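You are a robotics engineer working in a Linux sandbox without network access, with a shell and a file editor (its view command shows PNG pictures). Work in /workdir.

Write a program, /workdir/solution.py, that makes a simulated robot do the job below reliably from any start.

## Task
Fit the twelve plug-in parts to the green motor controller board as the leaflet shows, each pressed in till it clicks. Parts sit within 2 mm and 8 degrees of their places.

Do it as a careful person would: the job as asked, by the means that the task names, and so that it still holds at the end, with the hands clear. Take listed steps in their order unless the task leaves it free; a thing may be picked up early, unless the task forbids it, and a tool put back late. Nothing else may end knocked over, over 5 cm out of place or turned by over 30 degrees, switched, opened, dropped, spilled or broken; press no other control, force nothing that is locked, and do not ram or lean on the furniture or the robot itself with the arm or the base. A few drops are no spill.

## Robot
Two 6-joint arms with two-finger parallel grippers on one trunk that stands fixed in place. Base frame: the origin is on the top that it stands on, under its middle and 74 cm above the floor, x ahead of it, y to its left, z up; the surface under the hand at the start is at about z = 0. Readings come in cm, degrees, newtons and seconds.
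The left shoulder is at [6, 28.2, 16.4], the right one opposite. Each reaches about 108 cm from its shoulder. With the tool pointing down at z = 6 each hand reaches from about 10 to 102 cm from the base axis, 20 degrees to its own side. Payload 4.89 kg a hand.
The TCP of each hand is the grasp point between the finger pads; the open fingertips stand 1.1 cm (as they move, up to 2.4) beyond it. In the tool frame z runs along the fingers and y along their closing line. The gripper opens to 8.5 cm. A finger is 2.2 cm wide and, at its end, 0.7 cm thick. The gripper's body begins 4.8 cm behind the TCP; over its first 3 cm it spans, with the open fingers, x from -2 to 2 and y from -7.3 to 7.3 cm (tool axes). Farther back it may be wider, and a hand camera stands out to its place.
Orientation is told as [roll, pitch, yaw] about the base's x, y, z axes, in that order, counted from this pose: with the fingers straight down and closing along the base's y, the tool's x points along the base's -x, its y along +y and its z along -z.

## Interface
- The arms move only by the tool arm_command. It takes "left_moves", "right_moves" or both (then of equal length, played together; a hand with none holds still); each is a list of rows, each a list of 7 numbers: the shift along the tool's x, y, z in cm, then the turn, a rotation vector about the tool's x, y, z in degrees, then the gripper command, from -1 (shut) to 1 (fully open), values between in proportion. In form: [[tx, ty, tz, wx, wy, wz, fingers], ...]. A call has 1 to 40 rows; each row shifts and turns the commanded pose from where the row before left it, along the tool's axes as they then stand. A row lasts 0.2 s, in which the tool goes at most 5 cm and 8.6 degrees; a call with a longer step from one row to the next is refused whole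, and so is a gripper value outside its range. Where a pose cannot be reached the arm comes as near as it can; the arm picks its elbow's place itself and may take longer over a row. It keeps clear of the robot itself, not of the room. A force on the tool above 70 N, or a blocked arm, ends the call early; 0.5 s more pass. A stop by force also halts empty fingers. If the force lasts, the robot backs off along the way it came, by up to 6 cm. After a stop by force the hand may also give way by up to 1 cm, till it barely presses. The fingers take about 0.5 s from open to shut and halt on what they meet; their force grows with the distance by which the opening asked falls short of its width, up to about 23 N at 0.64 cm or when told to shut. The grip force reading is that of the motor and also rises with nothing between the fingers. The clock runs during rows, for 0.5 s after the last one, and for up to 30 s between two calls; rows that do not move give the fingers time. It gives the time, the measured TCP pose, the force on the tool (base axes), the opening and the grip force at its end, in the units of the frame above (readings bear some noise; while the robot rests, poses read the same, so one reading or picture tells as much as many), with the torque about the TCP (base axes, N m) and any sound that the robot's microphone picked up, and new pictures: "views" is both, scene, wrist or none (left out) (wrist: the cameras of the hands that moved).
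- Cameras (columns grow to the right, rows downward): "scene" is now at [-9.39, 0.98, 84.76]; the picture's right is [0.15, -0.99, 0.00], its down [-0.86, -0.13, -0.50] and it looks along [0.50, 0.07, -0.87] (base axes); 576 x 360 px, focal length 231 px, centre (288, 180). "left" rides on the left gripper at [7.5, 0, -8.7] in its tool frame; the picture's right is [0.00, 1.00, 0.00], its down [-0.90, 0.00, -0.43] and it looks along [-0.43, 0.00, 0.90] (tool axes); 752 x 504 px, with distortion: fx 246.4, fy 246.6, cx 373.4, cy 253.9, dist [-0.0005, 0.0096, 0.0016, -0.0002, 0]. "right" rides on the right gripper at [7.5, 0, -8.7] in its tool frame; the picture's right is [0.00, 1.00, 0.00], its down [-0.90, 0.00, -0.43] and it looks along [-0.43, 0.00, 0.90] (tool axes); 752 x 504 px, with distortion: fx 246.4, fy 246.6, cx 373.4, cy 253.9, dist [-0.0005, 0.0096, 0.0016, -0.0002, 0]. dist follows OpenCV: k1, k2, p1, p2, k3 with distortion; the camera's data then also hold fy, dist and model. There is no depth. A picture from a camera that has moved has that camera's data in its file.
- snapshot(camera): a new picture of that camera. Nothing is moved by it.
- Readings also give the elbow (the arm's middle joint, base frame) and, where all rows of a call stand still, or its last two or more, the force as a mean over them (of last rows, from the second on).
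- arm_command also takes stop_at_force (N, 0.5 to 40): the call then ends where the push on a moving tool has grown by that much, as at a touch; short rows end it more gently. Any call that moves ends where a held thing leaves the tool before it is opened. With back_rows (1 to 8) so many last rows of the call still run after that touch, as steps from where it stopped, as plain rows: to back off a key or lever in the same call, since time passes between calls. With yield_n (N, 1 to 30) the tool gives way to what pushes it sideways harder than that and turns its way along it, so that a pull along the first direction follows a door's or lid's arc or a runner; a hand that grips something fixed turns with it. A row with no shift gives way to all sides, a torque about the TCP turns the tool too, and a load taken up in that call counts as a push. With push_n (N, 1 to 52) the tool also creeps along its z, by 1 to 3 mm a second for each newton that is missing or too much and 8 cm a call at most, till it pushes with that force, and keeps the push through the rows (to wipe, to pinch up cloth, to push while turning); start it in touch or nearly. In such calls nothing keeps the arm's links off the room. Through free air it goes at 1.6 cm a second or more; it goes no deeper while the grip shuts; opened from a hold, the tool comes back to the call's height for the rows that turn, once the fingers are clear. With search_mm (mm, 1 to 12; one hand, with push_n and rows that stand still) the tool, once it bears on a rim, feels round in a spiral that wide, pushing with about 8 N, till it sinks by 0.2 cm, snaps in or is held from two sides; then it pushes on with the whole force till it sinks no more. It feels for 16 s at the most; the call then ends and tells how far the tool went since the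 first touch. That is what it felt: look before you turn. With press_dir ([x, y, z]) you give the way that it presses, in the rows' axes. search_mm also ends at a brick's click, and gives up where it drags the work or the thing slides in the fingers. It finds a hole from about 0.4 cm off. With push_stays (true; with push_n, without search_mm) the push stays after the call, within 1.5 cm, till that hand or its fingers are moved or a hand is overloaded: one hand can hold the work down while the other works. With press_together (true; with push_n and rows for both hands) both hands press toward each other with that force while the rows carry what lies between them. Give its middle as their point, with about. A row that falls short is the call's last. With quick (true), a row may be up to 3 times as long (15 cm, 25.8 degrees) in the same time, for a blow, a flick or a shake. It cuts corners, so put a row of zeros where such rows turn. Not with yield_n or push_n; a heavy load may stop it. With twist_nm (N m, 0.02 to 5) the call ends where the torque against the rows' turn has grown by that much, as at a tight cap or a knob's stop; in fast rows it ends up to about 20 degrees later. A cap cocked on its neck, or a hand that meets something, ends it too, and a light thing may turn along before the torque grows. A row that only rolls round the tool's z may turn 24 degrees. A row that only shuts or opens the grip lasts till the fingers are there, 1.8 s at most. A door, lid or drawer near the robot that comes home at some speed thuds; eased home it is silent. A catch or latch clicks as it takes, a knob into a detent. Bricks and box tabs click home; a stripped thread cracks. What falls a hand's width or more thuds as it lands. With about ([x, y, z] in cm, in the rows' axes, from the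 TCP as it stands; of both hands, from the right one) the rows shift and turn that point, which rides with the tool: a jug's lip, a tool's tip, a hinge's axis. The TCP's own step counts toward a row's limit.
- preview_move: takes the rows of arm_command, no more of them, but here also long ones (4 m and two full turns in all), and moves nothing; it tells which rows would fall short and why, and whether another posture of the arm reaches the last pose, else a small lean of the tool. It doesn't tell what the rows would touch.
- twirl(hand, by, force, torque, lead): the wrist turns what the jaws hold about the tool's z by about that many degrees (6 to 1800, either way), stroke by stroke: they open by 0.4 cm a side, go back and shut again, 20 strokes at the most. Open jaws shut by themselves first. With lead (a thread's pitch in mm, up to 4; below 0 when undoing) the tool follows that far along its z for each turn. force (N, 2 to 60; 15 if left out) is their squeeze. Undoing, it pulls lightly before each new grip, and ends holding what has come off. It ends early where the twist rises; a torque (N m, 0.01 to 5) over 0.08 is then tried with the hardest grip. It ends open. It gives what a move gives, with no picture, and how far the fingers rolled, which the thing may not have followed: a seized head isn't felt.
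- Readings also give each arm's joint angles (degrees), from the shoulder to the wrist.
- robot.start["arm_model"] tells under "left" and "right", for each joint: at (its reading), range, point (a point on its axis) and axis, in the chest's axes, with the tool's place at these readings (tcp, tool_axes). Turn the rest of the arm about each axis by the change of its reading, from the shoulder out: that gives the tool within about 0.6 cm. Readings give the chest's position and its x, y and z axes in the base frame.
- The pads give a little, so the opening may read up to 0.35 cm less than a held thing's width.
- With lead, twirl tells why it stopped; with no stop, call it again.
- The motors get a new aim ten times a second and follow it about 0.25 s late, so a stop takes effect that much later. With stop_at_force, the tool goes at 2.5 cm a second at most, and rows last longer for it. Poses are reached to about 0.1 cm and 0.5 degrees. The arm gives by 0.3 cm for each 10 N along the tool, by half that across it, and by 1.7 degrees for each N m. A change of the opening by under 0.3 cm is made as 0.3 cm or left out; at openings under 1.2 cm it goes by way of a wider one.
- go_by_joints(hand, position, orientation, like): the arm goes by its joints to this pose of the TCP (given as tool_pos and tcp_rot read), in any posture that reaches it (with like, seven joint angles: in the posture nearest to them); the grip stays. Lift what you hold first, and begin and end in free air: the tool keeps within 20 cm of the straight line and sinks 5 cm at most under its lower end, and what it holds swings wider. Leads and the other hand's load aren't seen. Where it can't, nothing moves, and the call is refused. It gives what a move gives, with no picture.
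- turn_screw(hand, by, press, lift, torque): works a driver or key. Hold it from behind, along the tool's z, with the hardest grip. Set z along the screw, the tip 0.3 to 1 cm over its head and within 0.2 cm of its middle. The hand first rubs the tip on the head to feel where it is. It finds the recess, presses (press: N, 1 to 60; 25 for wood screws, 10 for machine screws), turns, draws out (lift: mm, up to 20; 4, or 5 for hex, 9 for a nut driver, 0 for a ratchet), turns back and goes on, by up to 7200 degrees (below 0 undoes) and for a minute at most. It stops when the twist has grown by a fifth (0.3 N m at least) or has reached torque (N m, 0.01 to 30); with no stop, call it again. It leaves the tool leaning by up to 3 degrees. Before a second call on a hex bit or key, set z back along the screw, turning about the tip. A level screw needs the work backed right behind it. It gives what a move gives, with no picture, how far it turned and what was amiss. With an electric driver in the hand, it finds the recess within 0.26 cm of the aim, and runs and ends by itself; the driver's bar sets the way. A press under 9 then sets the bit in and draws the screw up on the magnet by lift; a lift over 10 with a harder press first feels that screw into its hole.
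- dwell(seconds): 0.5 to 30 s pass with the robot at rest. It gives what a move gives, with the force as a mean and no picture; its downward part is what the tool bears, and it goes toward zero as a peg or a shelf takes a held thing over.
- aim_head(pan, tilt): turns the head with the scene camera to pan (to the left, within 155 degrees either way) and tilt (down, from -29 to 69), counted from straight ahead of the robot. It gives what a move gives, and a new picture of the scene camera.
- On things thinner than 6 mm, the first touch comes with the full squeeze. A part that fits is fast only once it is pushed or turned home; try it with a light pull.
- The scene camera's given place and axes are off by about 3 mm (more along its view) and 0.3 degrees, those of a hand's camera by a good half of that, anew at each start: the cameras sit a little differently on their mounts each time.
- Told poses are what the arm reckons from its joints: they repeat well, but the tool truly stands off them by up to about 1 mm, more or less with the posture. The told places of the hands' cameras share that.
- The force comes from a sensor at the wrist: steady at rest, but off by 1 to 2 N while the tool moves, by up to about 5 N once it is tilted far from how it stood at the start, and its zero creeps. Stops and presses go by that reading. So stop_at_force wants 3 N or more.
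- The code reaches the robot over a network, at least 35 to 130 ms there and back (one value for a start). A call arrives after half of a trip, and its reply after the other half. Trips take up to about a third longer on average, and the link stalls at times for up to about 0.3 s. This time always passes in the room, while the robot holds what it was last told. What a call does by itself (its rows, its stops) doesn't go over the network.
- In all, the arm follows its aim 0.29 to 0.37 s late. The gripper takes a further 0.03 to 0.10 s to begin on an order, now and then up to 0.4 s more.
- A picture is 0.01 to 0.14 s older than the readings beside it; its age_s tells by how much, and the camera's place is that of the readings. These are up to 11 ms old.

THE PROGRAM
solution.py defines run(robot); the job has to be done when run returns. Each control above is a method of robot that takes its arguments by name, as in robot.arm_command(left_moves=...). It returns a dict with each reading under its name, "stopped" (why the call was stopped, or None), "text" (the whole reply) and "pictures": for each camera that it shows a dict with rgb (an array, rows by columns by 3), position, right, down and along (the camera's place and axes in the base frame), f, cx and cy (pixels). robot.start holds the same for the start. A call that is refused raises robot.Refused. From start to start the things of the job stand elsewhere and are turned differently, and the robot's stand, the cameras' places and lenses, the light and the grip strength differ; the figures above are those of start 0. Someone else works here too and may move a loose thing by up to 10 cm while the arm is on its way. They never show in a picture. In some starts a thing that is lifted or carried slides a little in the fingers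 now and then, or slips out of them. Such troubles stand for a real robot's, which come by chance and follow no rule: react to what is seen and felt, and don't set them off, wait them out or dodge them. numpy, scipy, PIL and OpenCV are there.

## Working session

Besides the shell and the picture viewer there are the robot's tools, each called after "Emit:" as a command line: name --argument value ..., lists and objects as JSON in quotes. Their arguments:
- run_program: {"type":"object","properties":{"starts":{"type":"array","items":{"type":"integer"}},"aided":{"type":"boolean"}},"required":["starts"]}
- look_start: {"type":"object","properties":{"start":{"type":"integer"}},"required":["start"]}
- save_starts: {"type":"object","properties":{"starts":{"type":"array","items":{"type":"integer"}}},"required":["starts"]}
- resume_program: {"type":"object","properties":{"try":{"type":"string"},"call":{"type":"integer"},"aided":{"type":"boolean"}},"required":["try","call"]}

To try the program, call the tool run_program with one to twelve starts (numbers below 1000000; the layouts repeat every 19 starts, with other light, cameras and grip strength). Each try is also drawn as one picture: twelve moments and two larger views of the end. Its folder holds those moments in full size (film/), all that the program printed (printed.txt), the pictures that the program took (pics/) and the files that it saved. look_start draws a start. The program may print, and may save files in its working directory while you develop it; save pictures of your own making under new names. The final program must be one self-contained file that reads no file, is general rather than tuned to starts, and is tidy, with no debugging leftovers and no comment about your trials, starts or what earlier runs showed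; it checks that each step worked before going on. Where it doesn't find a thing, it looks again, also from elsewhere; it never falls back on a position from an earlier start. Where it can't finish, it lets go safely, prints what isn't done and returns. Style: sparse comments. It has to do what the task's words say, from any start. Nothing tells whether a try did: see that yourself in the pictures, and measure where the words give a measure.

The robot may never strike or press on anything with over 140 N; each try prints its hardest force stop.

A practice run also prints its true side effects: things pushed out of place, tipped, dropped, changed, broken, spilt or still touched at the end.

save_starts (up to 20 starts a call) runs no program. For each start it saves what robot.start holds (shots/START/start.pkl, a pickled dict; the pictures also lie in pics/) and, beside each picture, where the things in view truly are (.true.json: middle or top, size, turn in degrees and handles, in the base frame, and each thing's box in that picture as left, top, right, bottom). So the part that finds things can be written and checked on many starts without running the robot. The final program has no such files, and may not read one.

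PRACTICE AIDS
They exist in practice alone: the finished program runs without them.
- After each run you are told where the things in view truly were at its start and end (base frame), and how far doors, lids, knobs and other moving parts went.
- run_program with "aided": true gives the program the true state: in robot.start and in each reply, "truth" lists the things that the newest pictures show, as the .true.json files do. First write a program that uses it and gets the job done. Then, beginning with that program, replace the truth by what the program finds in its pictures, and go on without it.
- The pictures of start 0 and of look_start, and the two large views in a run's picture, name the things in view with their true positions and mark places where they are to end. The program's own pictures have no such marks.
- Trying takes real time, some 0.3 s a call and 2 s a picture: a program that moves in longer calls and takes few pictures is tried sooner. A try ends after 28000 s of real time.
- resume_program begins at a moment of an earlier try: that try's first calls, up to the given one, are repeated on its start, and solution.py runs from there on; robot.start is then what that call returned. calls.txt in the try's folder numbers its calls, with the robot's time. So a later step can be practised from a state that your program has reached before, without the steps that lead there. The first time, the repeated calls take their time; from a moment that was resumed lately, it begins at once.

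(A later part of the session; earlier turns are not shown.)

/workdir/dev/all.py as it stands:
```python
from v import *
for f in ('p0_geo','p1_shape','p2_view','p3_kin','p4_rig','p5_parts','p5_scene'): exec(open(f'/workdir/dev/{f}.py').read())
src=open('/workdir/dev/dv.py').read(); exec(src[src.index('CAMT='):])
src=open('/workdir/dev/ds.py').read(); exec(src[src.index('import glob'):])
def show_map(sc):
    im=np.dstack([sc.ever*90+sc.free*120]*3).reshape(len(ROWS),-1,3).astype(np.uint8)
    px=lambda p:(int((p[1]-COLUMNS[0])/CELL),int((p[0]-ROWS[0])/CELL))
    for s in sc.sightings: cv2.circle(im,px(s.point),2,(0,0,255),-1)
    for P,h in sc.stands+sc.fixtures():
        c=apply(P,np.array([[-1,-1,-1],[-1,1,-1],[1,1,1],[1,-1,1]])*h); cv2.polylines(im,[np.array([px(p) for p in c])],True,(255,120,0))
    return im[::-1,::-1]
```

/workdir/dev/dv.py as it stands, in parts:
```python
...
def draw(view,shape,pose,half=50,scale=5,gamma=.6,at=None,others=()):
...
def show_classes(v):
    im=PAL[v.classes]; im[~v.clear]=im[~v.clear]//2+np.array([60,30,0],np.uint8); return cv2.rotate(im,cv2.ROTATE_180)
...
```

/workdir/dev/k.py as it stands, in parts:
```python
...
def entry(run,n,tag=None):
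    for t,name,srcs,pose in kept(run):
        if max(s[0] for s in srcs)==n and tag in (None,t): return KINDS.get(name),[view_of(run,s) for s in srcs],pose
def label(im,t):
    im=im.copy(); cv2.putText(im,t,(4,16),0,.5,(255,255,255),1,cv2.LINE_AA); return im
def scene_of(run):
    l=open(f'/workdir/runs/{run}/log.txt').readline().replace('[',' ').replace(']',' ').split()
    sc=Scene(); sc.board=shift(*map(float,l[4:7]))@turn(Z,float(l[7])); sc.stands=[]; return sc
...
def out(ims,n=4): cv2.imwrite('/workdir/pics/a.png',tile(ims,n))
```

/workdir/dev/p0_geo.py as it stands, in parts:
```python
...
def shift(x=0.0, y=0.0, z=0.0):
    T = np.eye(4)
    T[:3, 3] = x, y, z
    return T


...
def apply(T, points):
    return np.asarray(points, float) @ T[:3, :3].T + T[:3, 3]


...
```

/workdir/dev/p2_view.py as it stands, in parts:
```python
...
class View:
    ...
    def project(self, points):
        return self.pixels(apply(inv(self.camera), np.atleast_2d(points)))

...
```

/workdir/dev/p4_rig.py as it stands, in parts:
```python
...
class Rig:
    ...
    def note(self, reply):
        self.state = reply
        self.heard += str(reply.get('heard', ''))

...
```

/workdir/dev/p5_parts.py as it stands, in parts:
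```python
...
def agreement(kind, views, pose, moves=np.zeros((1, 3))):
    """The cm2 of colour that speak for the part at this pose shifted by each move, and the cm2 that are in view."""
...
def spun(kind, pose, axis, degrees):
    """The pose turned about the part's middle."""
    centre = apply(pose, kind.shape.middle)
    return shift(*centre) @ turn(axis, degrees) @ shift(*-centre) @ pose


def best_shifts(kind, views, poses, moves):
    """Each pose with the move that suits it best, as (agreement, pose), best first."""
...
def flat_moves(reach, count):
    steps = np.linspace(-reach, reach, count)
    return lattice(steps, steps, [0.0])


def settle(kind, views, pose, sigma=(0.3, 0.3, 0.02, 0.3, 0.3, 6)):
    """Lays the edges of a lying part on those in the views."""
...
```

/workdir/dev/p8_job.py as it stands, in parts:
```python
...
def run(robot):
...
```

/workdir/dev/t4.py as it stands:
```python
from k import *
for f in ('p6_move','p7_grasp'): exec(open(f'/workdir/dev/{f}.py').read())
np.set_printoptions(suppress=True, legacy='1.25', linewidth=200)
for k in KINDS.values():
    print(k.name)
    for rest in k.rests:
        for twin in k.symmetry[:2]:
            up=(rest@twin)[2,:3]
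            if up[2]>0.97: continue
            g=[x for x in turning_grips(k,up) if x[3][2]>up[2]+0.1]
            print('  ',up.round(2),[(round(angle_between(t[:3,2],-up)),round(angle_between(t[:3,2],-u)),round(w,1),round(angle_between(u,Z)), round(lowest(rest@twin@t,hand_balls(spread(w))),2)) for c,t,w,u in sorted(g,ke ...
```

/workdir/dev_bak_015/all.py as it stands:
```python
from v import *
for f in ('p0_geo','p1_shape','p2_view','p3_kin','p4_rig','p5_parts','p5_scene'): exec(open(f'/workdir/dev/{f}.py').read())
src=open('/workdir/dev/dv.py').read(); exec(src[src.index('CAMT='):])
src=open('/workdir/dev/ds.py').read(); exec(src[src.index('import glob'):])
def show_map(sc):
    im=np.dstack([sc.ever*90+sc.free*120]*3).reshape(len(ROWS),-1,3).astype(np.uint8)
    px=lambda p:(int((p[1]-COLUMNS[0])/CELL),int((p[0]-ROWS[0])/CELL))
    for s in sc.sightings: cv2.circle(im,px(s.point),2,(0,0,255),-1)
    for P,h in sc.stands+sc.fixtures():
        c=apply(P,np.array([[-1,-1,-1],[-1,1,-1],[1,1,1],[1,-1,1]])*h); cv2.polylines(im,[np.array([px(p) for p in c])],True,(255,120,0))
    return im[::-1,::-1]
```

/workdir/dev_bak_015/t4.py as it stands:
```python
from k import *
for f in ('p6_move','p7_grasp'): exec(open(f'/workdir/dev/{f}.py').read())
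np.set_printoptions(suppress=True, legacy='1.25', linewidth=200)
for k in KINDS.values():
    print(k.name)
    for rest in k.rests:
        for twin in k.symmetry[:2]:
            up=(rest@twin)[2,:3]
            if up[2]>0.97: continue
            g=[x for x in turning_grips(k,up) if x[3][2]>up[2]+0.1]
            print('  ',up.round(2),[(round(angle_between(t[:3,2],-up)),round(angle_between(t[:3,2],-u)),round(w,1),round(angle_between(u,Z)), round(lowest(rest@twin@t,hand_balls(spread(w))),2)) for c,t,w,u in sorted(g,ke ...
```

```bash
cd /workdir/runs; for s in 8 9; do echo == $s; grep -E "^[0-9]+ +(!|stray|snatch|put|board|cpu)" 016_start$s/log.txt | cut -c1-120 | awk '{k=$2" "$3" "$4; c[k]++; if (c[k]<14) print}' | head -120; done
```

```text
== 8
85 board 10 0.51 [27.74  0.07  0.  ] -89.88 [[-0.13, -0.06, 0.15, -0.16, -0.2, -0.17], [0.21, -0.08, -0.05, -0.0, -0.07,
131   put [36.17 19.22  0.71] tilt 0 dz 0.01
164   put [39.34 23.12  1.13] tilt 45 dz 0.08
193 !DROP grey terminal block[5.5 8. ]
217   stray depth 0.1
333 !lost grey terminal block
349   stray depth 0.1
452 !lost grey terminal block
483   put [25.37 20.74  1.05] tilt 43 dz 0.01
512 !DROP orange terminal block[-2.8  6. ]
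537   stray depth 1.14
537   stray [33.34  2.84  4.38] up [-0.03  0.98  0.17] 1.19
541   snatch left [33.3  2.8  6. ] w 2.5 3.9 tilt 0 tip [-0.   0.  -0.8]
545   snatched 2.44
561   put [40.84  0.32  1.4 ] tilt 0 dz 0.49
580   stray depth 0.17
680   put [ 43.   -31.88   1.12] tilt 43 dz 0.07
709 !DROP green terminal block[-9.  8.]
737   stray depth 1.01
737   stray [38.3  14.77  0.76] up [-0.23  0.97  0.08] 1.37
744   snatch left [38.3 14.8  2.1] w 2.2 3.6 tilt 0 tip [-0.   0.  -1.1]
749   snatched 2.08
765   put [38.31 19.76  0.79] tilt 0 dz -0.28
787   stray depth 0.0
826   put [39.49 18.43  1.14] tilt 44 dz 0.1
917   put [ 26.4  -19.8    1.14] tilt 35 dz 0.05
946 !DROP yellow fuse[9.5 5.4]
974   stray depth 1.2
974   stray [ 30.97 -10.51   3.27] up [-0.35  0.92 -0.18] 1.38
978   snatch right [ 31.  -10.5   5.6] w 2.3 3.8 tilt 0 tip [ 0.  0. -0.]
982   snatched 2.2
1000   put [ 30.97 -18.     0.97] tilt 0 dz -0.09
1024   stray depth 0.0
1054   put [ 37.63 -22.68   1.14] tilt 45 dz 0.02
1147   put [27.21 20.59  0.66] tilt 0 dz 0.02
1180   put [27.08 19.19  1.01] tilt 45 dz -0.08
1209 !DROP pink fuse[5.1 5.4]
1237   stray depth 0.78
1237   stray [37.78 -6.95  1.22] up [ 0.05 -0.34 -0.94] 1.29
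1241   snatch left [38.  -7.3  2.4] w 1.3 2.7 tilt 20 tip [-0.2  0.3 -1.1]
1246   snatched 1.52
1262   put [40.62 -7.54  1.07] tilt 0 dz -0.05
1286   stray depth 0.0
1318   put [ 35.75 -19.99   1.07] tilt 0 dz -0.03
1351   put [ 37.21 -20.89   0.79] tilt 45 dz 0.03
1388   put [ 36.44 -19.45   1.19] tilt 44 dz 0.09
1476 !DROP processor module[-4.1  6.9]
1506   stray depth 1.12
1506   stray [38.9  11.74  0.85] up [-0.09 -0.08 -0.99] 1.32
1510   snatch left [38.9 11.7  2.2] w 2.7 4.1 tilt 0 tip [ 0. -0. -1.]
1515   snatched 2.68
1531   put [38.86 21.71  0.92] tilt 0 dz -0.12
1555   stray depth 0.0
1585   put [38.   21.3   2.46] tilt 41 dz -0.03
1622   put [37.82 21.55  2.45] tilt 50 dz -0.05
1659   put [37.32 22.59  2.47] tilt 50 dz -0.03
1696   put [37.62 19.79  2.43] tilt 50 dz -0.06
1733   put [37.96 21.01  1.13] tilt 41 dz -0.06
1766   put [37.93 21.8   1.  ] tilt 50 dz -0.06
1849 !DROP motor driver[-9.8 -8. ]
1872   stray depth 0.0
1964   put [24.94 18.78  1.2 ] tilt 47 dz -0.03
1993 !DROP motor driver[-5.5  1.3]
2022   stray depth 1.31
2022   stray [25.52  6.22  3.59] up [-0.17  0.96  0.23] 1.37
2026   snatch left [25.5  6.2  5.5] w 2.4 3.9 tilt 0 tip [ 0.   0.  -0.5]
2030   snatched 2.12
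2046   put [33.03 18.69  1.25] tilt 0 dz -0.25
2070   stray depth 0.15
2100   put [37.49 20.06  1.19] tilt 50 dz -0.1
2133   put [37.08 19.36  1.  ] tilt 24 dz -0.07
2225   put [ 27.42 -20.46   1.75] tilt 48 dz 0.08
2254 !DROP relay[ 3.4 -6. ]
2281   stray depth 1.23
2281   stray [17.96 -2.12  1.34] up [-0.18  0.98  0.01] 1.3
2285   snatch right [17.4 -2.5  3.1] w 3.3 4.8 tilt 0 tip [-0.5 -0.4 -0.5]
2289   snatched 3.4
2305   put [ 27.48 -19.97   1.35] tilt 0 dz 0.05
2328   stray depth 0.0
2358   put [ 28.23 -21.29   1.74] tilt 55 dz 0.03
2446   put [23.06 17.32  1.09] tilt 0 dz 0.04
2479   put [24.59 18.18  1.68] tilt 48 dz 0.02
2509 !DROP relay[8.5 1. ]
2534   stray depth 1.16
2534   stray [28.66 -8.47  4.83] up [-0.05 -0.04  1.  ] 0.97
2538   snatch right [28.6 -8.5  6. ] w 2.2 3.6 tilt 0 tip [-0.  -0.  -1.3]
2542   snatched 2.12
2560   put [ 33.74 -20.97   1.78] tilt 0 dz 0.02
2579   stray depth 0.0
2661 !DROP display module[-6.2 -4.7]
2689   stray depth 1.41
2689   stray [17.47  4.12  0.97] up [-0.01 -0.1   1.  ] 1.31
2693   snatch left [17.5  4.1  1.6] w 7.6 8.4 tilt 0 tip [-0.   0.  -0.8]
2697   snatched 7.6
2715   put [27.51 21.68  0.99] tilt 0 dz -0.02
2738   stray depth 0.0
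2822 !DROP knob[ 3.3 -2.5]
2851   stray depth 1.18
2851   stray [25.41 -3.01  3.11] up [0.03 0.04 1.  ] 1.31
2855   snatch right [25.  -3.1  4.8] w 2.2 3.7 tilt 0 tip [-0.5 -0.1 -0.7]
2859   snatched 2.2
2875   put [ 32.48 -20.63   0.92] tilt 0 dz -0.03
2899   stray depth 0.0
2958 cpu 272
== 9
85 board 10 0.56 [32.74  5.03  0.  ] -90.06 [[0.21, -0.19, -0.05, 0.06, -0.08, -0.12], [0.02, -0.01, 0.08, -0.29, 0.06, 
131   put [ 43.24 -12.59   0.67] tilt 19 dz -0.03
166   put [ 47.34 -13.61   1.11] tilt 44 dz 0.06
203 !DROP grey terminal block[1.4 5.7]
229   stray depth 0.4
229   stray [42.6  -5.35 -1.38] up [-0.51  0.42  0.75] 0.1
355 !lost grey terminal block
391   stray depth 0.38
391   stray [40.42 -4.59  0.76] up [ 0.32 -0.19 -0.93] 0.65
395   snatch left [42.4 -5.4  3. ] w 1.4 3.1 tilt 31 tip [ 0.9 -0.1  0.2]
399   snatched 0.0
401 !the grey terminal block did not come away
419   stray depth 0.41
419   stray [42.66 -5.07 -0.77] up [-0.53 -0.49 -0.69] 0.06
439 !no way to take the grey terminal block
466 !no way to take the grey terminal block
507   snatch left [45.9  5.5  3.2] w 1.7 3.1 tilt 25 tip [-0.7 -0.1  0.4]
511   snatched 0.0
513 !the grey terminal block did not come away
638 !lost grey terminal block
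670   put [20.02 10.28  1.1 ] tilt 47 dz 0.05
699 !DROP orange terminal block[-3.   5.4]
725   stray depth 0.54
725   stray [43.44  5.73  0.91] up [-0.2   0.88  0.42] 1.25
729   snatch left [43.8  6.1  2.4] w 2.8 4.2 tilt 0 tip [ 0.4  0.3 -0.8]
733   snatched 2.64
749   put [41.4  23.44  0.89] tilt 0 dz -0.2
768   stray depth 0.39
768   stray [42.38 -5.46 -1.75] up [-0.9   0.43  0.04] -0.05
804   put [23.02 24.78  1.32] tilt 45 dz 0.09
837   put [19.59 12.24  1.06] tilt 45 dz 0.02
927   put [42.3  24.46  0.72] tilt 0 dz 0.02
960   put [44.12 43.09  1.15] tilt 49 dz 0.1
989 !DROP green terminal block[-11.4  -4.1]
1016   stray depth 1.16
1016   stray [28.67 16.41  3.64] up [-0.44  0.9  -0.03] 1.31
1020   snatch right [28.7 16.4  5.4] w 2.1 3.5 tilt 0 tip [-0.  -0.  -0.6]
1024   snatched 1.4
1040   put [18.66 11.4   1.14] tilt 0 dz -0.21
1059   stray depth 0.03
1154   put [ 22.61 -15.     1.26] tilt 46 dz 0.16
1183 !DROP yellow fuse[8.8 5.1]
1215   stray depth 0.0
1242 !no way to take the yellow fuse
1265 !no way to take the yellow fuse
1286 !no way to take the yellow fuse
1313 !no way to take the yellow fuse
1336 !no way to take the yellow fuse
1357 !no way to take the yellow fuse
1378 !no way to take the yellow fuse
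1399 !no way to take the yellow fuse
1420 !no way to take the yellow fuse
1441 !no way to take the yellow fuse
1462 !no way to take the yellow fuse
2165   put [34.49 37.98  0.62] tilt 0 dz -0.03
2198   put [45.28 41.92  1.11] tilt 45 dz 0.02
2227 !DROP pink fuse[4.5 5.9]
2258   stray depth 1.18
2258   stray [35.17  2.38  3.04] up [ 0.26 -0.94 -0.23] 1.33
2262   snatch left [34.8  2.1  5.7] w 1.5 3.0 tilt 8 tip [-0.1 -0.   0.3]
2266   snatched 0.0
2268 !the pink fuse did not come away
2294   stray depth 1.27
2294   stray [36.42  2.65  3.1 ] up [ 0.25 -0.95 -0.2 ] 1.33
2298   snatch left [36.   2.3  5.3] w 1.5 2.9 tilt 14 tip [ 0.   0.  -0.1]
2303   snatched 0.0
2305 !the pink fuse did not come away
2331   stray depth 1.15
2331   stray [36.72  3.    2.99] up [-0.23  0.97 -0.11] 1.33
2335   snatch left [36.5  2.8  5.3] w 1.6 3.0 tilt 7 tip [-0.  -0.  -0.1]
2339   snatched 1.56
2355   put [41.51 22.82  0.86] tilt 0 dz 0.02
2382   stray depth 0.0
2415   put [ 47.56 -12.16   1.22] tilt 44 dz 0.14
2498 !DROP processor module[ 0.9 -2.3]
2521   stray depth 1.5
2521   stray [30.23  4.39  3.18] up [-0.04 -0.03  1.  ] 1.32
2525   snatch right [29.4  4.4  5. ] w 2.7 4.1 tilt 25 tip [ 0.2  0.  -0.4]
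2529   snatched 2.72
2545   put [ 39.36 -13.07   1.66] tilt 0 dz 0.01
2564   stray depth 0.24
2564   stray [ 39.3  -12.7    1.08] up [0.08 0.13 0.99] 0.91
2568   snatch right [ 39.3 -12.7   2.3] w 2.7 4.1 tilt 0 tip [-0.  -0.  -1.1]
2572   snatched 2.72
2588   put [ 49.19 -25.18   1.1 ] tilt 0 dz -0.1
2607   stray depth 0.0
2688 !DROP motor driver[-8.7  1.3]
2718   stray depth 1.3
2718   stray [34.04 13.83  3.97] up [-0.13 -0.    0.99] 1.43
2722   snatch left [34.  13.8  5.7] w 2.6 4.0 tilt 0 tip [-0.   0.  -0.7]
2726   snatched 2.52
2742   put [41.5  23.82  0.96] tilt 0 dz -0.21
2768   stray depth 0.0
2853 !DROP motor driver[-7.1  8. ]
2876   stray depth 0.0
4230   put [ 44.98 -23.5    1.7 ] tilt 44 dz 0.02
4259 !DROP relay[2.7 7.2]
4284   stray depth 1.24
4284   stray [39.97  2.34  3.87] up [-0.1   0.03  0.99] 1.21
4288   snatch left [40.   2.3  5.5] w 2.1 3.6 tilt 0 tip [-0.   0.  -0.8]
4292   snatched 2.12
4307 !the left arm stopped: stopped in row 17 (left hand): the held thing left the tool; the commanded pose is now the m
4330   stray depth 0.43
4330   stray [43.14 20.72  1.43] up [ 0.11 -0.13  0.99] 0.52
4334   snatch left [43.2 20.7  1.9] w 2.5 3.9 tilt 0 tip [ 0.   0.  -1.9]
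4339   snatched 2.12
4357   put [43.25 23.2   1.5 ] tilt 0 dz -0.37
4376   stray depth 0.06
4464   put [40.38 33.85  1.74] tilt 45 dz 0.07
4493 !DROP relay[12.   2.6]
4518   stray depth 1.08
4518   stray [21.92 -7.15  1.28] up [ 0.01 -1.    0.04] 1.38
4522   snatch right [22.5 -6.9  3. ] w 2.8 4.2 tilt 0 tip [ 0.6  0.3 -0.6]
4526   snatched 2.84
4542   put [ 22.53 -14.45   1.24] tilt 0 dz 0.13
4566   stray depth 0.0
4596   put [ 26.69 -19.57   1.08] tilt 2 dz 0.03
4629   put [ 27.69 -21.18   1.81] tilt 45 dz 0.14
4714 !DROP display module[-2.4 -2.9]
4742   stray depth 1.5
```

```bash
cd /workdir/dev; grep -E "^[0-9]+ +(look|!|stray)" ../runs/016_start8/log.txt | awk '$1>190 && $1<455' | cut -c1-110; grep -E "^[0-9]+ +(look|!|stray)" ../runs/016_start9/log.txt | awk '($1>200 && $1<640) || ($1>1183 && $1<1270) || ($1>2853 && $1<2930)|| ($1>4928 && $1<5140)' | cut -c1-110
```

```text
193 !DROP grey terminal block[5.5 8. ]
217   stray depth 0.1
223   look left [ 18.1 -30.6   1. ] up [-0. -0. -1.] margin 0.0 [-0.8]
234   look right [ 43.  -17.2   1. ] up [ 1. -0. -0.] margin 0.2 [0.82]
244   look right [16.4 18.   1. ] up [ 0.  1. -0.] margin 0.1 [0.65]
252   look right [11.4 -3.9  1. ] up [0. 1. 0.] margin 0.0 [1.0]
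276   look right [-13.1 -34.5   1. ] up [-0.  0.  1.] margin 0.2 [0.11]
281   look right [-10.5  37.8   1. ] up [-0. -0. -1.] margin 0.0 [-0.8]
333 !lost grey terminal block
349   stray depth 0.1
355   look right [ 42.9 -17.2   1. ] up [ 1. -0.  0.] margin 0.2 [0.87]
361   look right [16.4 18.   1. ] up [-1. -0.  0.] margin 0.1 [0.68]
377   look right [11.4 -4.   1. ] up [-0.  1. -0.] margin 0.1 [1.0]
416   look left [ 18.  -30.5   1. ] up [ 0. -0. -1.] margin 0.0 [-0.8]
452 !lost grey terminal block
203 !DROP grey terminal block[1.4 5.7]
229   stray depth 0.4
229   stray [42.6  -5.35 -1.38] up [-0.51  0.42  0.75] 0.1
237   look left [47.   5.6  1. ] up [-0.  1. -0.] margin 0.1 [0.99]
259   look right [ 31.  -13.5   1. ] up [-0.  0.  1.] margin 0.0 [0.73]
282   look left [-13.6  34.8   1. ] up [ 0. -1. -0.] margin 0.4 [0.16]
323   look right [ 42.  -19.4   1. ] up [ 0.  1. -0.] margin 0.0 [1.0]
339   look right [  8.2 -22.4   1. ] up [ 0.  0. -1.] margin 0.0 [-0.8]
355 !lost grey terminal block
391   stray depth 0.38
391   stray [40.42 -4.59  0.76] up [ 0.32 -0.19 -0.93] 0.65
401 !the grey terminal block did not come away
419   stray depth 0.41
419   stray [42.66 -5.07 -0.77] up [-0.53 -0.49 -0.69] 0.06
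423   look left [47.1  5.7  1. ] up [0. 1. 0.] margin 0.0 [0.69]
427   look left [47.6  5.9  0.7] up [-1. -0. -0.] margin 0.5 [0.74, 0.65]
431   look left [47.2  5.6  0.8] up [ 1. -0. -0.] margin 0.0 [0.6, 0.75, 0.61]
435   look left [47.8  5.6  0.8] up [ 0.  1. -0.] margin 0.1 [0.41, 0.83, 0.51, 0.86]
439   look left [48.2  5.7  0.7] up [-0.  1. -0.] margin 0.1 [0.51, 0.75, 0.54, 0.8, 0.71]
439 !no way to take the grey terminal block
448   look left [46.9  5.6  1. ] up [0. 1. 0.] margin 0.1 [0.96]
452   look left [48.   5.4  0.7] up [0. 1. 0.] margin 0.2 [0.92, 0.77]
456   look left [48.1  5.9  0.7] up [-0.  1.  0.] margin 0.2 [0.93, 0.67, 0.74]
460   look left [47.8  5.4  0.7] up [-0.  1. -0.] margin 0.0 [0.92, 0.7, 0.66, 0.59]
466   look right [47.7  5.6  0.7] up [ 1. -0.  0.] margin 0.1 [0.94, 0.83, 0.74, 0.67, 0.72]
466 !no way to take the grey terminal block
485   look right [47.2  5.6  1. ] up [-1.  0.  0.] margin 0.1 [0.74]
491   look left [47.2  5.5  0.8] up [-1.  0. -0.] margin 0.2 [0.75, 0.84]
495   look left [47.2  5.5  0.8] up [-1.  0.  0.] margin 0.1 [0.75, 0.84, 0.74]
499   look left [47.2  5.6  0.8] up [-0.  1.  0.] margin 0.1 [0.57, 0.91, 0.69, 0.9]
503   look left [47.7  5.6  0.7] up [-0.  1.  0.] margin 0.2 [0.63, 0.88, 0.67, 0.86, 0.65]
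513 !the grey terminal block did not come away
531   look left [47.6  5.   1. ] up [ 1.  0. -0.] margin 0.2 [0.75]
557   look right [ 31.1 -13.5   1. ] up [-0.  1. -0.] margin 0.0 [0.61]
593   look right [ 42.  -19.4   1. ] up [-0.  1. -0.] margin 0.1 [1.0]
631   look right [  8.2 -22.3   1. ] up [ 0.  0. -1.] margin 0.0 [-0.8]
638 !lost grey terminal block
1215   stray depth 0.0
1238   look right [47.6 -0.9  1. ] up [0. 1. 0.] margin 0.4 [0.89]
1242   look right [48.2 -0.8  0.6] up [-0.  1. -0.] margin 0.9 [0.88, 0.99]
1242 !no way to take the yellow fuse
1259   look right [47.5 -0.7  1. ] up [-0.  1. -0.] margin 0.2 [0.95]
1265   look left [48.1 -0.8  0.6] up [-0.  1.  0.] margin 0.7 [0.96, 0.82]
1265 !no way to take the yellow fuse
2876   stray depth 0.0
2892   look left [47.1 18.3  1. ] up [-0. -0. -1.] margin 0.0 [0.64]
2896   look left [47.9 18.   1.1] up [ 0.  0. -1.] margin 0.0 [0.65, 0.63]
2900   look left [47.9 18.   1.1] up [ 0.  0. -1.] margin 0.1 [0.65, 0.62, 0.51]
2904   look left [47.9 18.   1.1] up [ 0.  0. -1.] margin 0.1 [0.65, 0.62, 0.5, 0.56]
2908   look left [47.9 18.   1.1] up [ 0.  0. -1.] margin 0.1 [0.65, 0.62, 0.51, 0.56, 0.53]
2908 !no way to take the motor driver
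2925   look left [47.1 18.2  1. ] up [-0. -0. -1.] margin 0.0 [0.65]
2929   look left [47.9 18.   1.1] up [ 0.  0. -1.] margin 0.0 [0.66, 0.61]
4953   stray depth 1.1
4953   stray [29.86 -2.06  3.24] up [ 0.52  0.28 -0.8 ] 1.2
4959 !the fingers met something on the way down
4977   stray depth 1.15
4977   stray [29.88 -2.11  3.3 ] up [-0.1   0.54 -0.84] 1.19
4983 !the fingers met something on the way down
5001   stray depth 1.11
5001   stray [29.89 -2.11  3.48] up [ 0.66  0.11 -0.74] 1.14
5044   stray depth 0.0
5048   look left [ 26.3 -14.6   1. ] up [-0.9  0.4  0. ] margin 0.4 [0.66]
5055   look right [ 26.7 -14.7   1.1] up [-0.9  0.4  0. ] margin 0.5 [0.67, 0.84]
5059   look right [ 26.7 -14.7   1.1] up [-0.9  0.4 -0. ] margin 0.4 [0.58, 0.82, 0.92]
5063   look right [ 26.7 -14.8   1.1] up [-0.9  0.4 -0. ] margin 0.1 [0.57, 0.82, 0.92, 0.87]
5067   look right [ 26.7 -14.8   1.1] up [ 0.  0. -1.] margin 0.2 [0.63, 0.71, 0.87, 0.84, 0.82]
5078 !the knob is not in the fingers as it should be
5103   stray depth 0.24
5103   stray [26.36 -9.9   3.88] up [ 0.55 -0.65  0.53] 0.2
5107   look left [ 26.5 -14.2   1. ] up [-0.9  0.4  0. ] margin 0.4 [0.68]
5114   look right [ 26.8 -14.4   1.1] up [-0.9  0.4 -0. ] margin 0.4 [0.68, 0.81]
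5118   look right [ 26.8 -14.4   1.1] up [-0.9  0.4 -0. ] margin 0.7 [0.61, 0.79, 0.94]
5122   look right [ 26.9 -14.4   1.1] up [-0.9  0.4 -0. ] margin 0.4 [0.62, 0.81, 0.93, 0.86]
5126   look right [ 26.9 -14.5   1.1] up [ 0. -0. -1.] margin 0.0 [0.63, 0.69, 0.86, 0.82, 0.81]
5137 !the knob is not in the fingers as it should be
```

```bash
cd /workdir/dev; cat > t7.py <<'E'
from k import *
def lk(run,n,i=-1,half=50,scale=3,tag='look'):
    k,vs,P=entry(run,n,tag)
    if isinstance(P,tuple): P=P[0]
    return label(draw(vs[i],k.shape,P,half=half,scale=scale),f'{run[-7:]} {n} {k.name}')
if __name__=='__main__':
    out([lk('016_start8',234),lk('016_start8',355),lk('016_start9',237),lk('016_start9',439,1),lk('016_start9',1242,0),lk('016_start9',1242,1),lk('016_start9',2896,0),lk('016_start9',2896,1)]+[lk('016_start9',5067,i) for i in (0,1,2,4)],4)
E
python t7.py
```

```text
(no output)
```

View /workdir/pics/a.png

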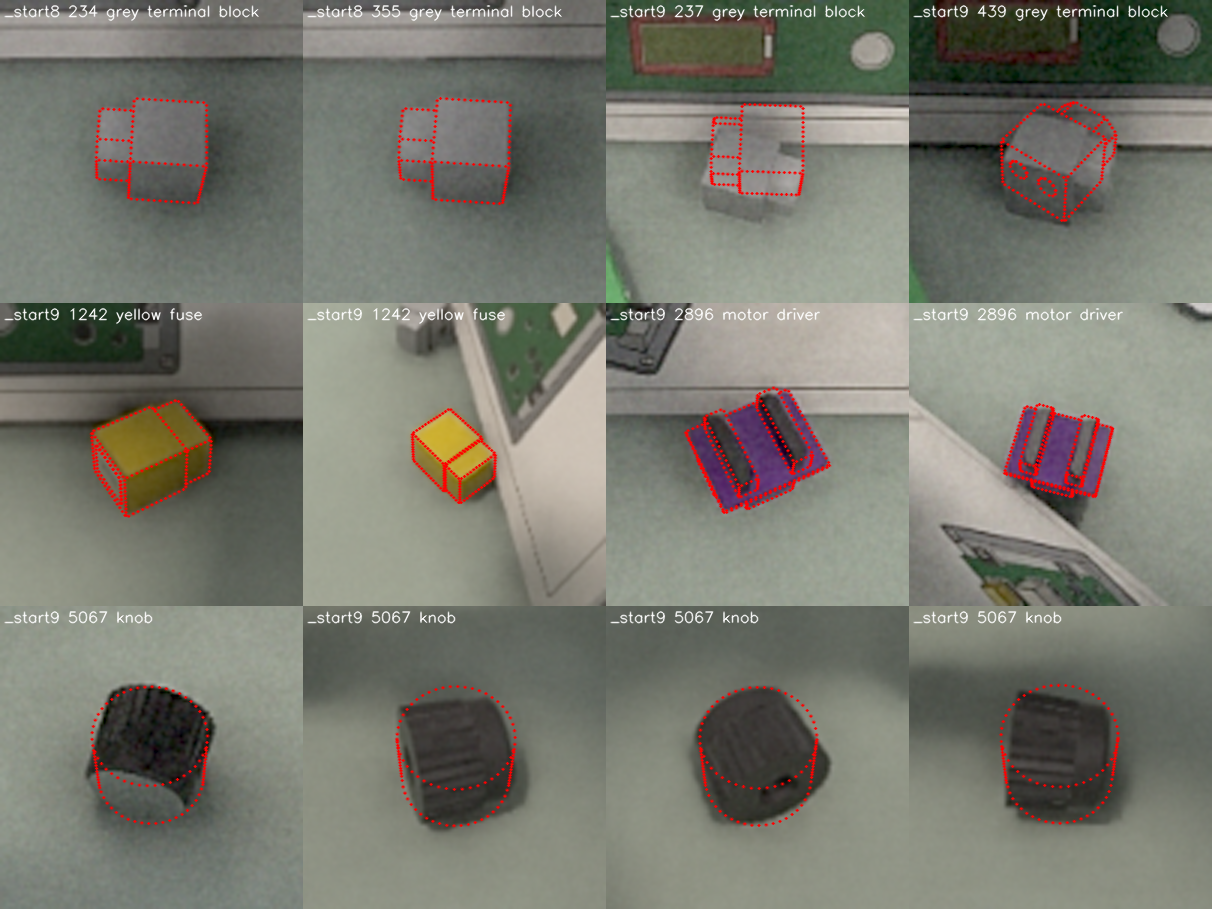

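```bash
cd /workdir/dev; grep -E "^[0-9]+ +(look|!|stray|pick|put)" ../runs/016_start8/log.txt | awk '$1>1555 && $1<1800' | cut -c1-130; python t4.py | sed -n '/processor/,/motor/p' | cut -c1-170; cat > t8.py <<'E'
from k import *
np.set_printoptions(suppress=True, legacy='1.25', linewidth=200)
run='016_start9'
k,vs,P=entry(run,5067,'look')
sc=scene_of(run)
for v in vs: sc.note(v)
point=apply(P,k.shape.middle)
for rest in k.rests:
    pose = shift(*(point - apply(rest, k.shape.middle))[:2], 0) @ rest
    b=best_shifts(k,vs,[spun(k,pose,Z,y) for y in range(0,360,15)],flat_moves(.5,11))[0][1]
    p,s=settle(k,vs,b); t,sh=agreement(k,vs,p); print(p[2,:3].round(1),t,sh,s,[settle(k,[v],p)[1] for v in vs])
ims=[]
for v in vs[:4]:
    u=v.project(point)[0].astype(int); ims.append(cv2.resize(show_classes(v)[u[1]-50:u[1]+50,u[0]-50:u[0]+50],None,fx=3,fy=3,interpolation=0))
out(ims,4)
E
python t8.py
```

```text
1559   look left [38.9 22.   1. ] up [ 0. -0. -1.] margin 0.9 [0.78]
1563   look left [39.  21.9  0.8] up [ 0. -0. -1.] margin 1.7 [0.77, 0.78]
1570   pick left tilt 45 w 2.71 to [ 0.   1.  -0.1] share 0.88 support 0.49 gap [0.02 0.04]
1585   put [38.   21.3   2.46] tilt 41 dz -0.03
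1592   look left [38.  21.3  2.5] up [-0.   1.  -0.1] margin 2.0 [0.33]
1596   look left [35.9 17.7  1. ] up [ 0.  0. -1.] margin 0.7 [0.46]
1600   look left [35.7 17.5  0.8] up [ 0. -0. -1.] margin 1.5 [0.48, 0.73]
1607   pick left tilt 35 w 2.71 to [ 0.   1.  -0.1] share 0.86 support 0.43 gap [0.01 0.05]
1622   put [37.82 21.55  2.45] tilt 50 dz -0.05
1629   look left [37.8 21.6  2.5] up [ 0.   1.  -0.1] margin 1.1 [0.14]
1633   look left [35.2 18.9  1. ] up [ 0.  0. -1.] margin 0.7 [0.45]
1637   look left [35.1 18.6  0.8] up [ 0. -0. -1.] margin 1.9 [0.46, 0.73]
1644   pick left tilt 35 w 2.71 to [ 0.   1.  -0.1] share 0.88 support 0.46 gap [0.02 0.13]
1659   put [37.32 22.59  2.47] tilt 50 dz -0.03
1666   look left [37.3 22.6  2.5] up [-0.   1.  -0.1] margin 1.4 [-0.0]
1670   look left [37.3 18.5  1. ] up [ 0.  0. -1.] margin 0.9 [0.79]
1674   look left [37.3 18.3  0.8] up [ 0.  0. -1.] margin 2.0 [0.8, 0.74]
1681   pick left tilt 35 w 2.71 to [ 0.   1.  -0.1] share 0.89 support 0.59 gap [0.02 0.03]
1696   put [37.62 19.79  2.43] tilt 50 dz -0.06
1703   look left [37.6 19.8  2.4] up [-0.   1.  -0.1] margin 1.9 [0.16]
1707   look left [37.7 16.4  1. ] up [ 0.  0. -1.] margin 0.7 [0.8]
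1711   look left [37.6 16.   0.8] up [ 0.  0. -1.] margin 1.7 [0.8, 0.75]
1718   pick left tilt 20 w 5.0 to [ 0.9  0.  -0.5] share 0.71 support 0.61 gap [0.01 0.11]
1733   put [37.96 21.01  1.13] tilt 41 dz -0.06
1740   look left [38.1 21.   1. ] up [ 0.9  0.  -0.5] margin 1.5 [0.81]
1744   look left [38.  21.1  1.2] up [ 0.9  0.  -0.5] margin 3.5 [0.81, 0.81]
1751   pick left tilt 55 w 5.0 to [0.3 0.  1. ] share 0.74 support 0.34 gap [0.02 0.35]
1766   put [37.93 21.8   1.  ] tilt 50 dz -0.06
1773   look left [38.  22.2  1. ] up [-0.  0.  1.] margin 7.2 [0.79]
1777   look left [37.9 22.1  0.8] up [-0. -0.  1.] margin 14.5 [0.8, 0.87]
1784   pick left tilt 0 w 1.8 to None share 0.85 support 0.63 gap [0.04 0.07]
processor module
   [0.93 0.   0.37] [(35, 33, 5.0, 0, 0.58), (45, 23, 5.0, 0, 0.5), (20, 48, 5.0, 0, 0.79), (55, 13, 5.0, 0, 0.4)]
   [-0.93  0.    0.37] [(35, 33, 5.0, 0, 0.58), (45, 23, 5.0, 0, 0.5), (20, 48, 5.0, 0, 0.79), (55, 13, 5.0, 0, 0.4)]
   [ 0.    1.   -0.08] [(45, 50, 2.7, 0, 1.31), (55, 40, 2.7, 0, 1.26)]
   [-0.86  0.   -0.5 ] [(55, 50, 5.0, 15, 0.33), (35, 17, 5.0, 68, 0.39), (20, 32, 5.0, 68, 0.48), (45, 7, 5.0, 68, 0.36), (55, 3, 5.0, 68, 0.33)]
   [ 0.86  0.   -0.5 ] [(55, 50, 5.0, 15, 0.33), (35, 17, 5.0, 68, 0.39), (20, 32, 5.0, 68, 0.48), (45, 7, 5.0, 68, 0.36), (55, 3, 5.0, 68, 0.33)]
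   [ 0.  0. -1.] [(55, 50, 5.0, 75, 0.33), (55, 50, 5.0, 75, 0.33), (45, 40, 2.7, 95, 0.27), (35, 50, 2.7, 95, 0.28), (55, 30, 2.7, 95, 0.26)]
motor driver
[-0.  0.  1.] [2.31135892] 22.81123700992967 0.1677468714445828 [0.24771885483000572, 0.19521414387261612, 0.2030314311213843, 0.1716324544697479, 0.16039409472891333]
[-0.9  0.4 -0. ] [16.72538841] 20.743122316702767 0.26290689603438944 [0.29814791173040467, 0.25672938605728307, 0.3809213917231958, 0.199002869104662, 0.27177836014554935]
[-0. -0. -1.] [17.85423778] 23.094990653188503 0.14859335690104408 [0.21472567635502093, 0.19706038651850935, 0.20023085079725336, 0.1416538191673497, 0.14307609647513175]
```

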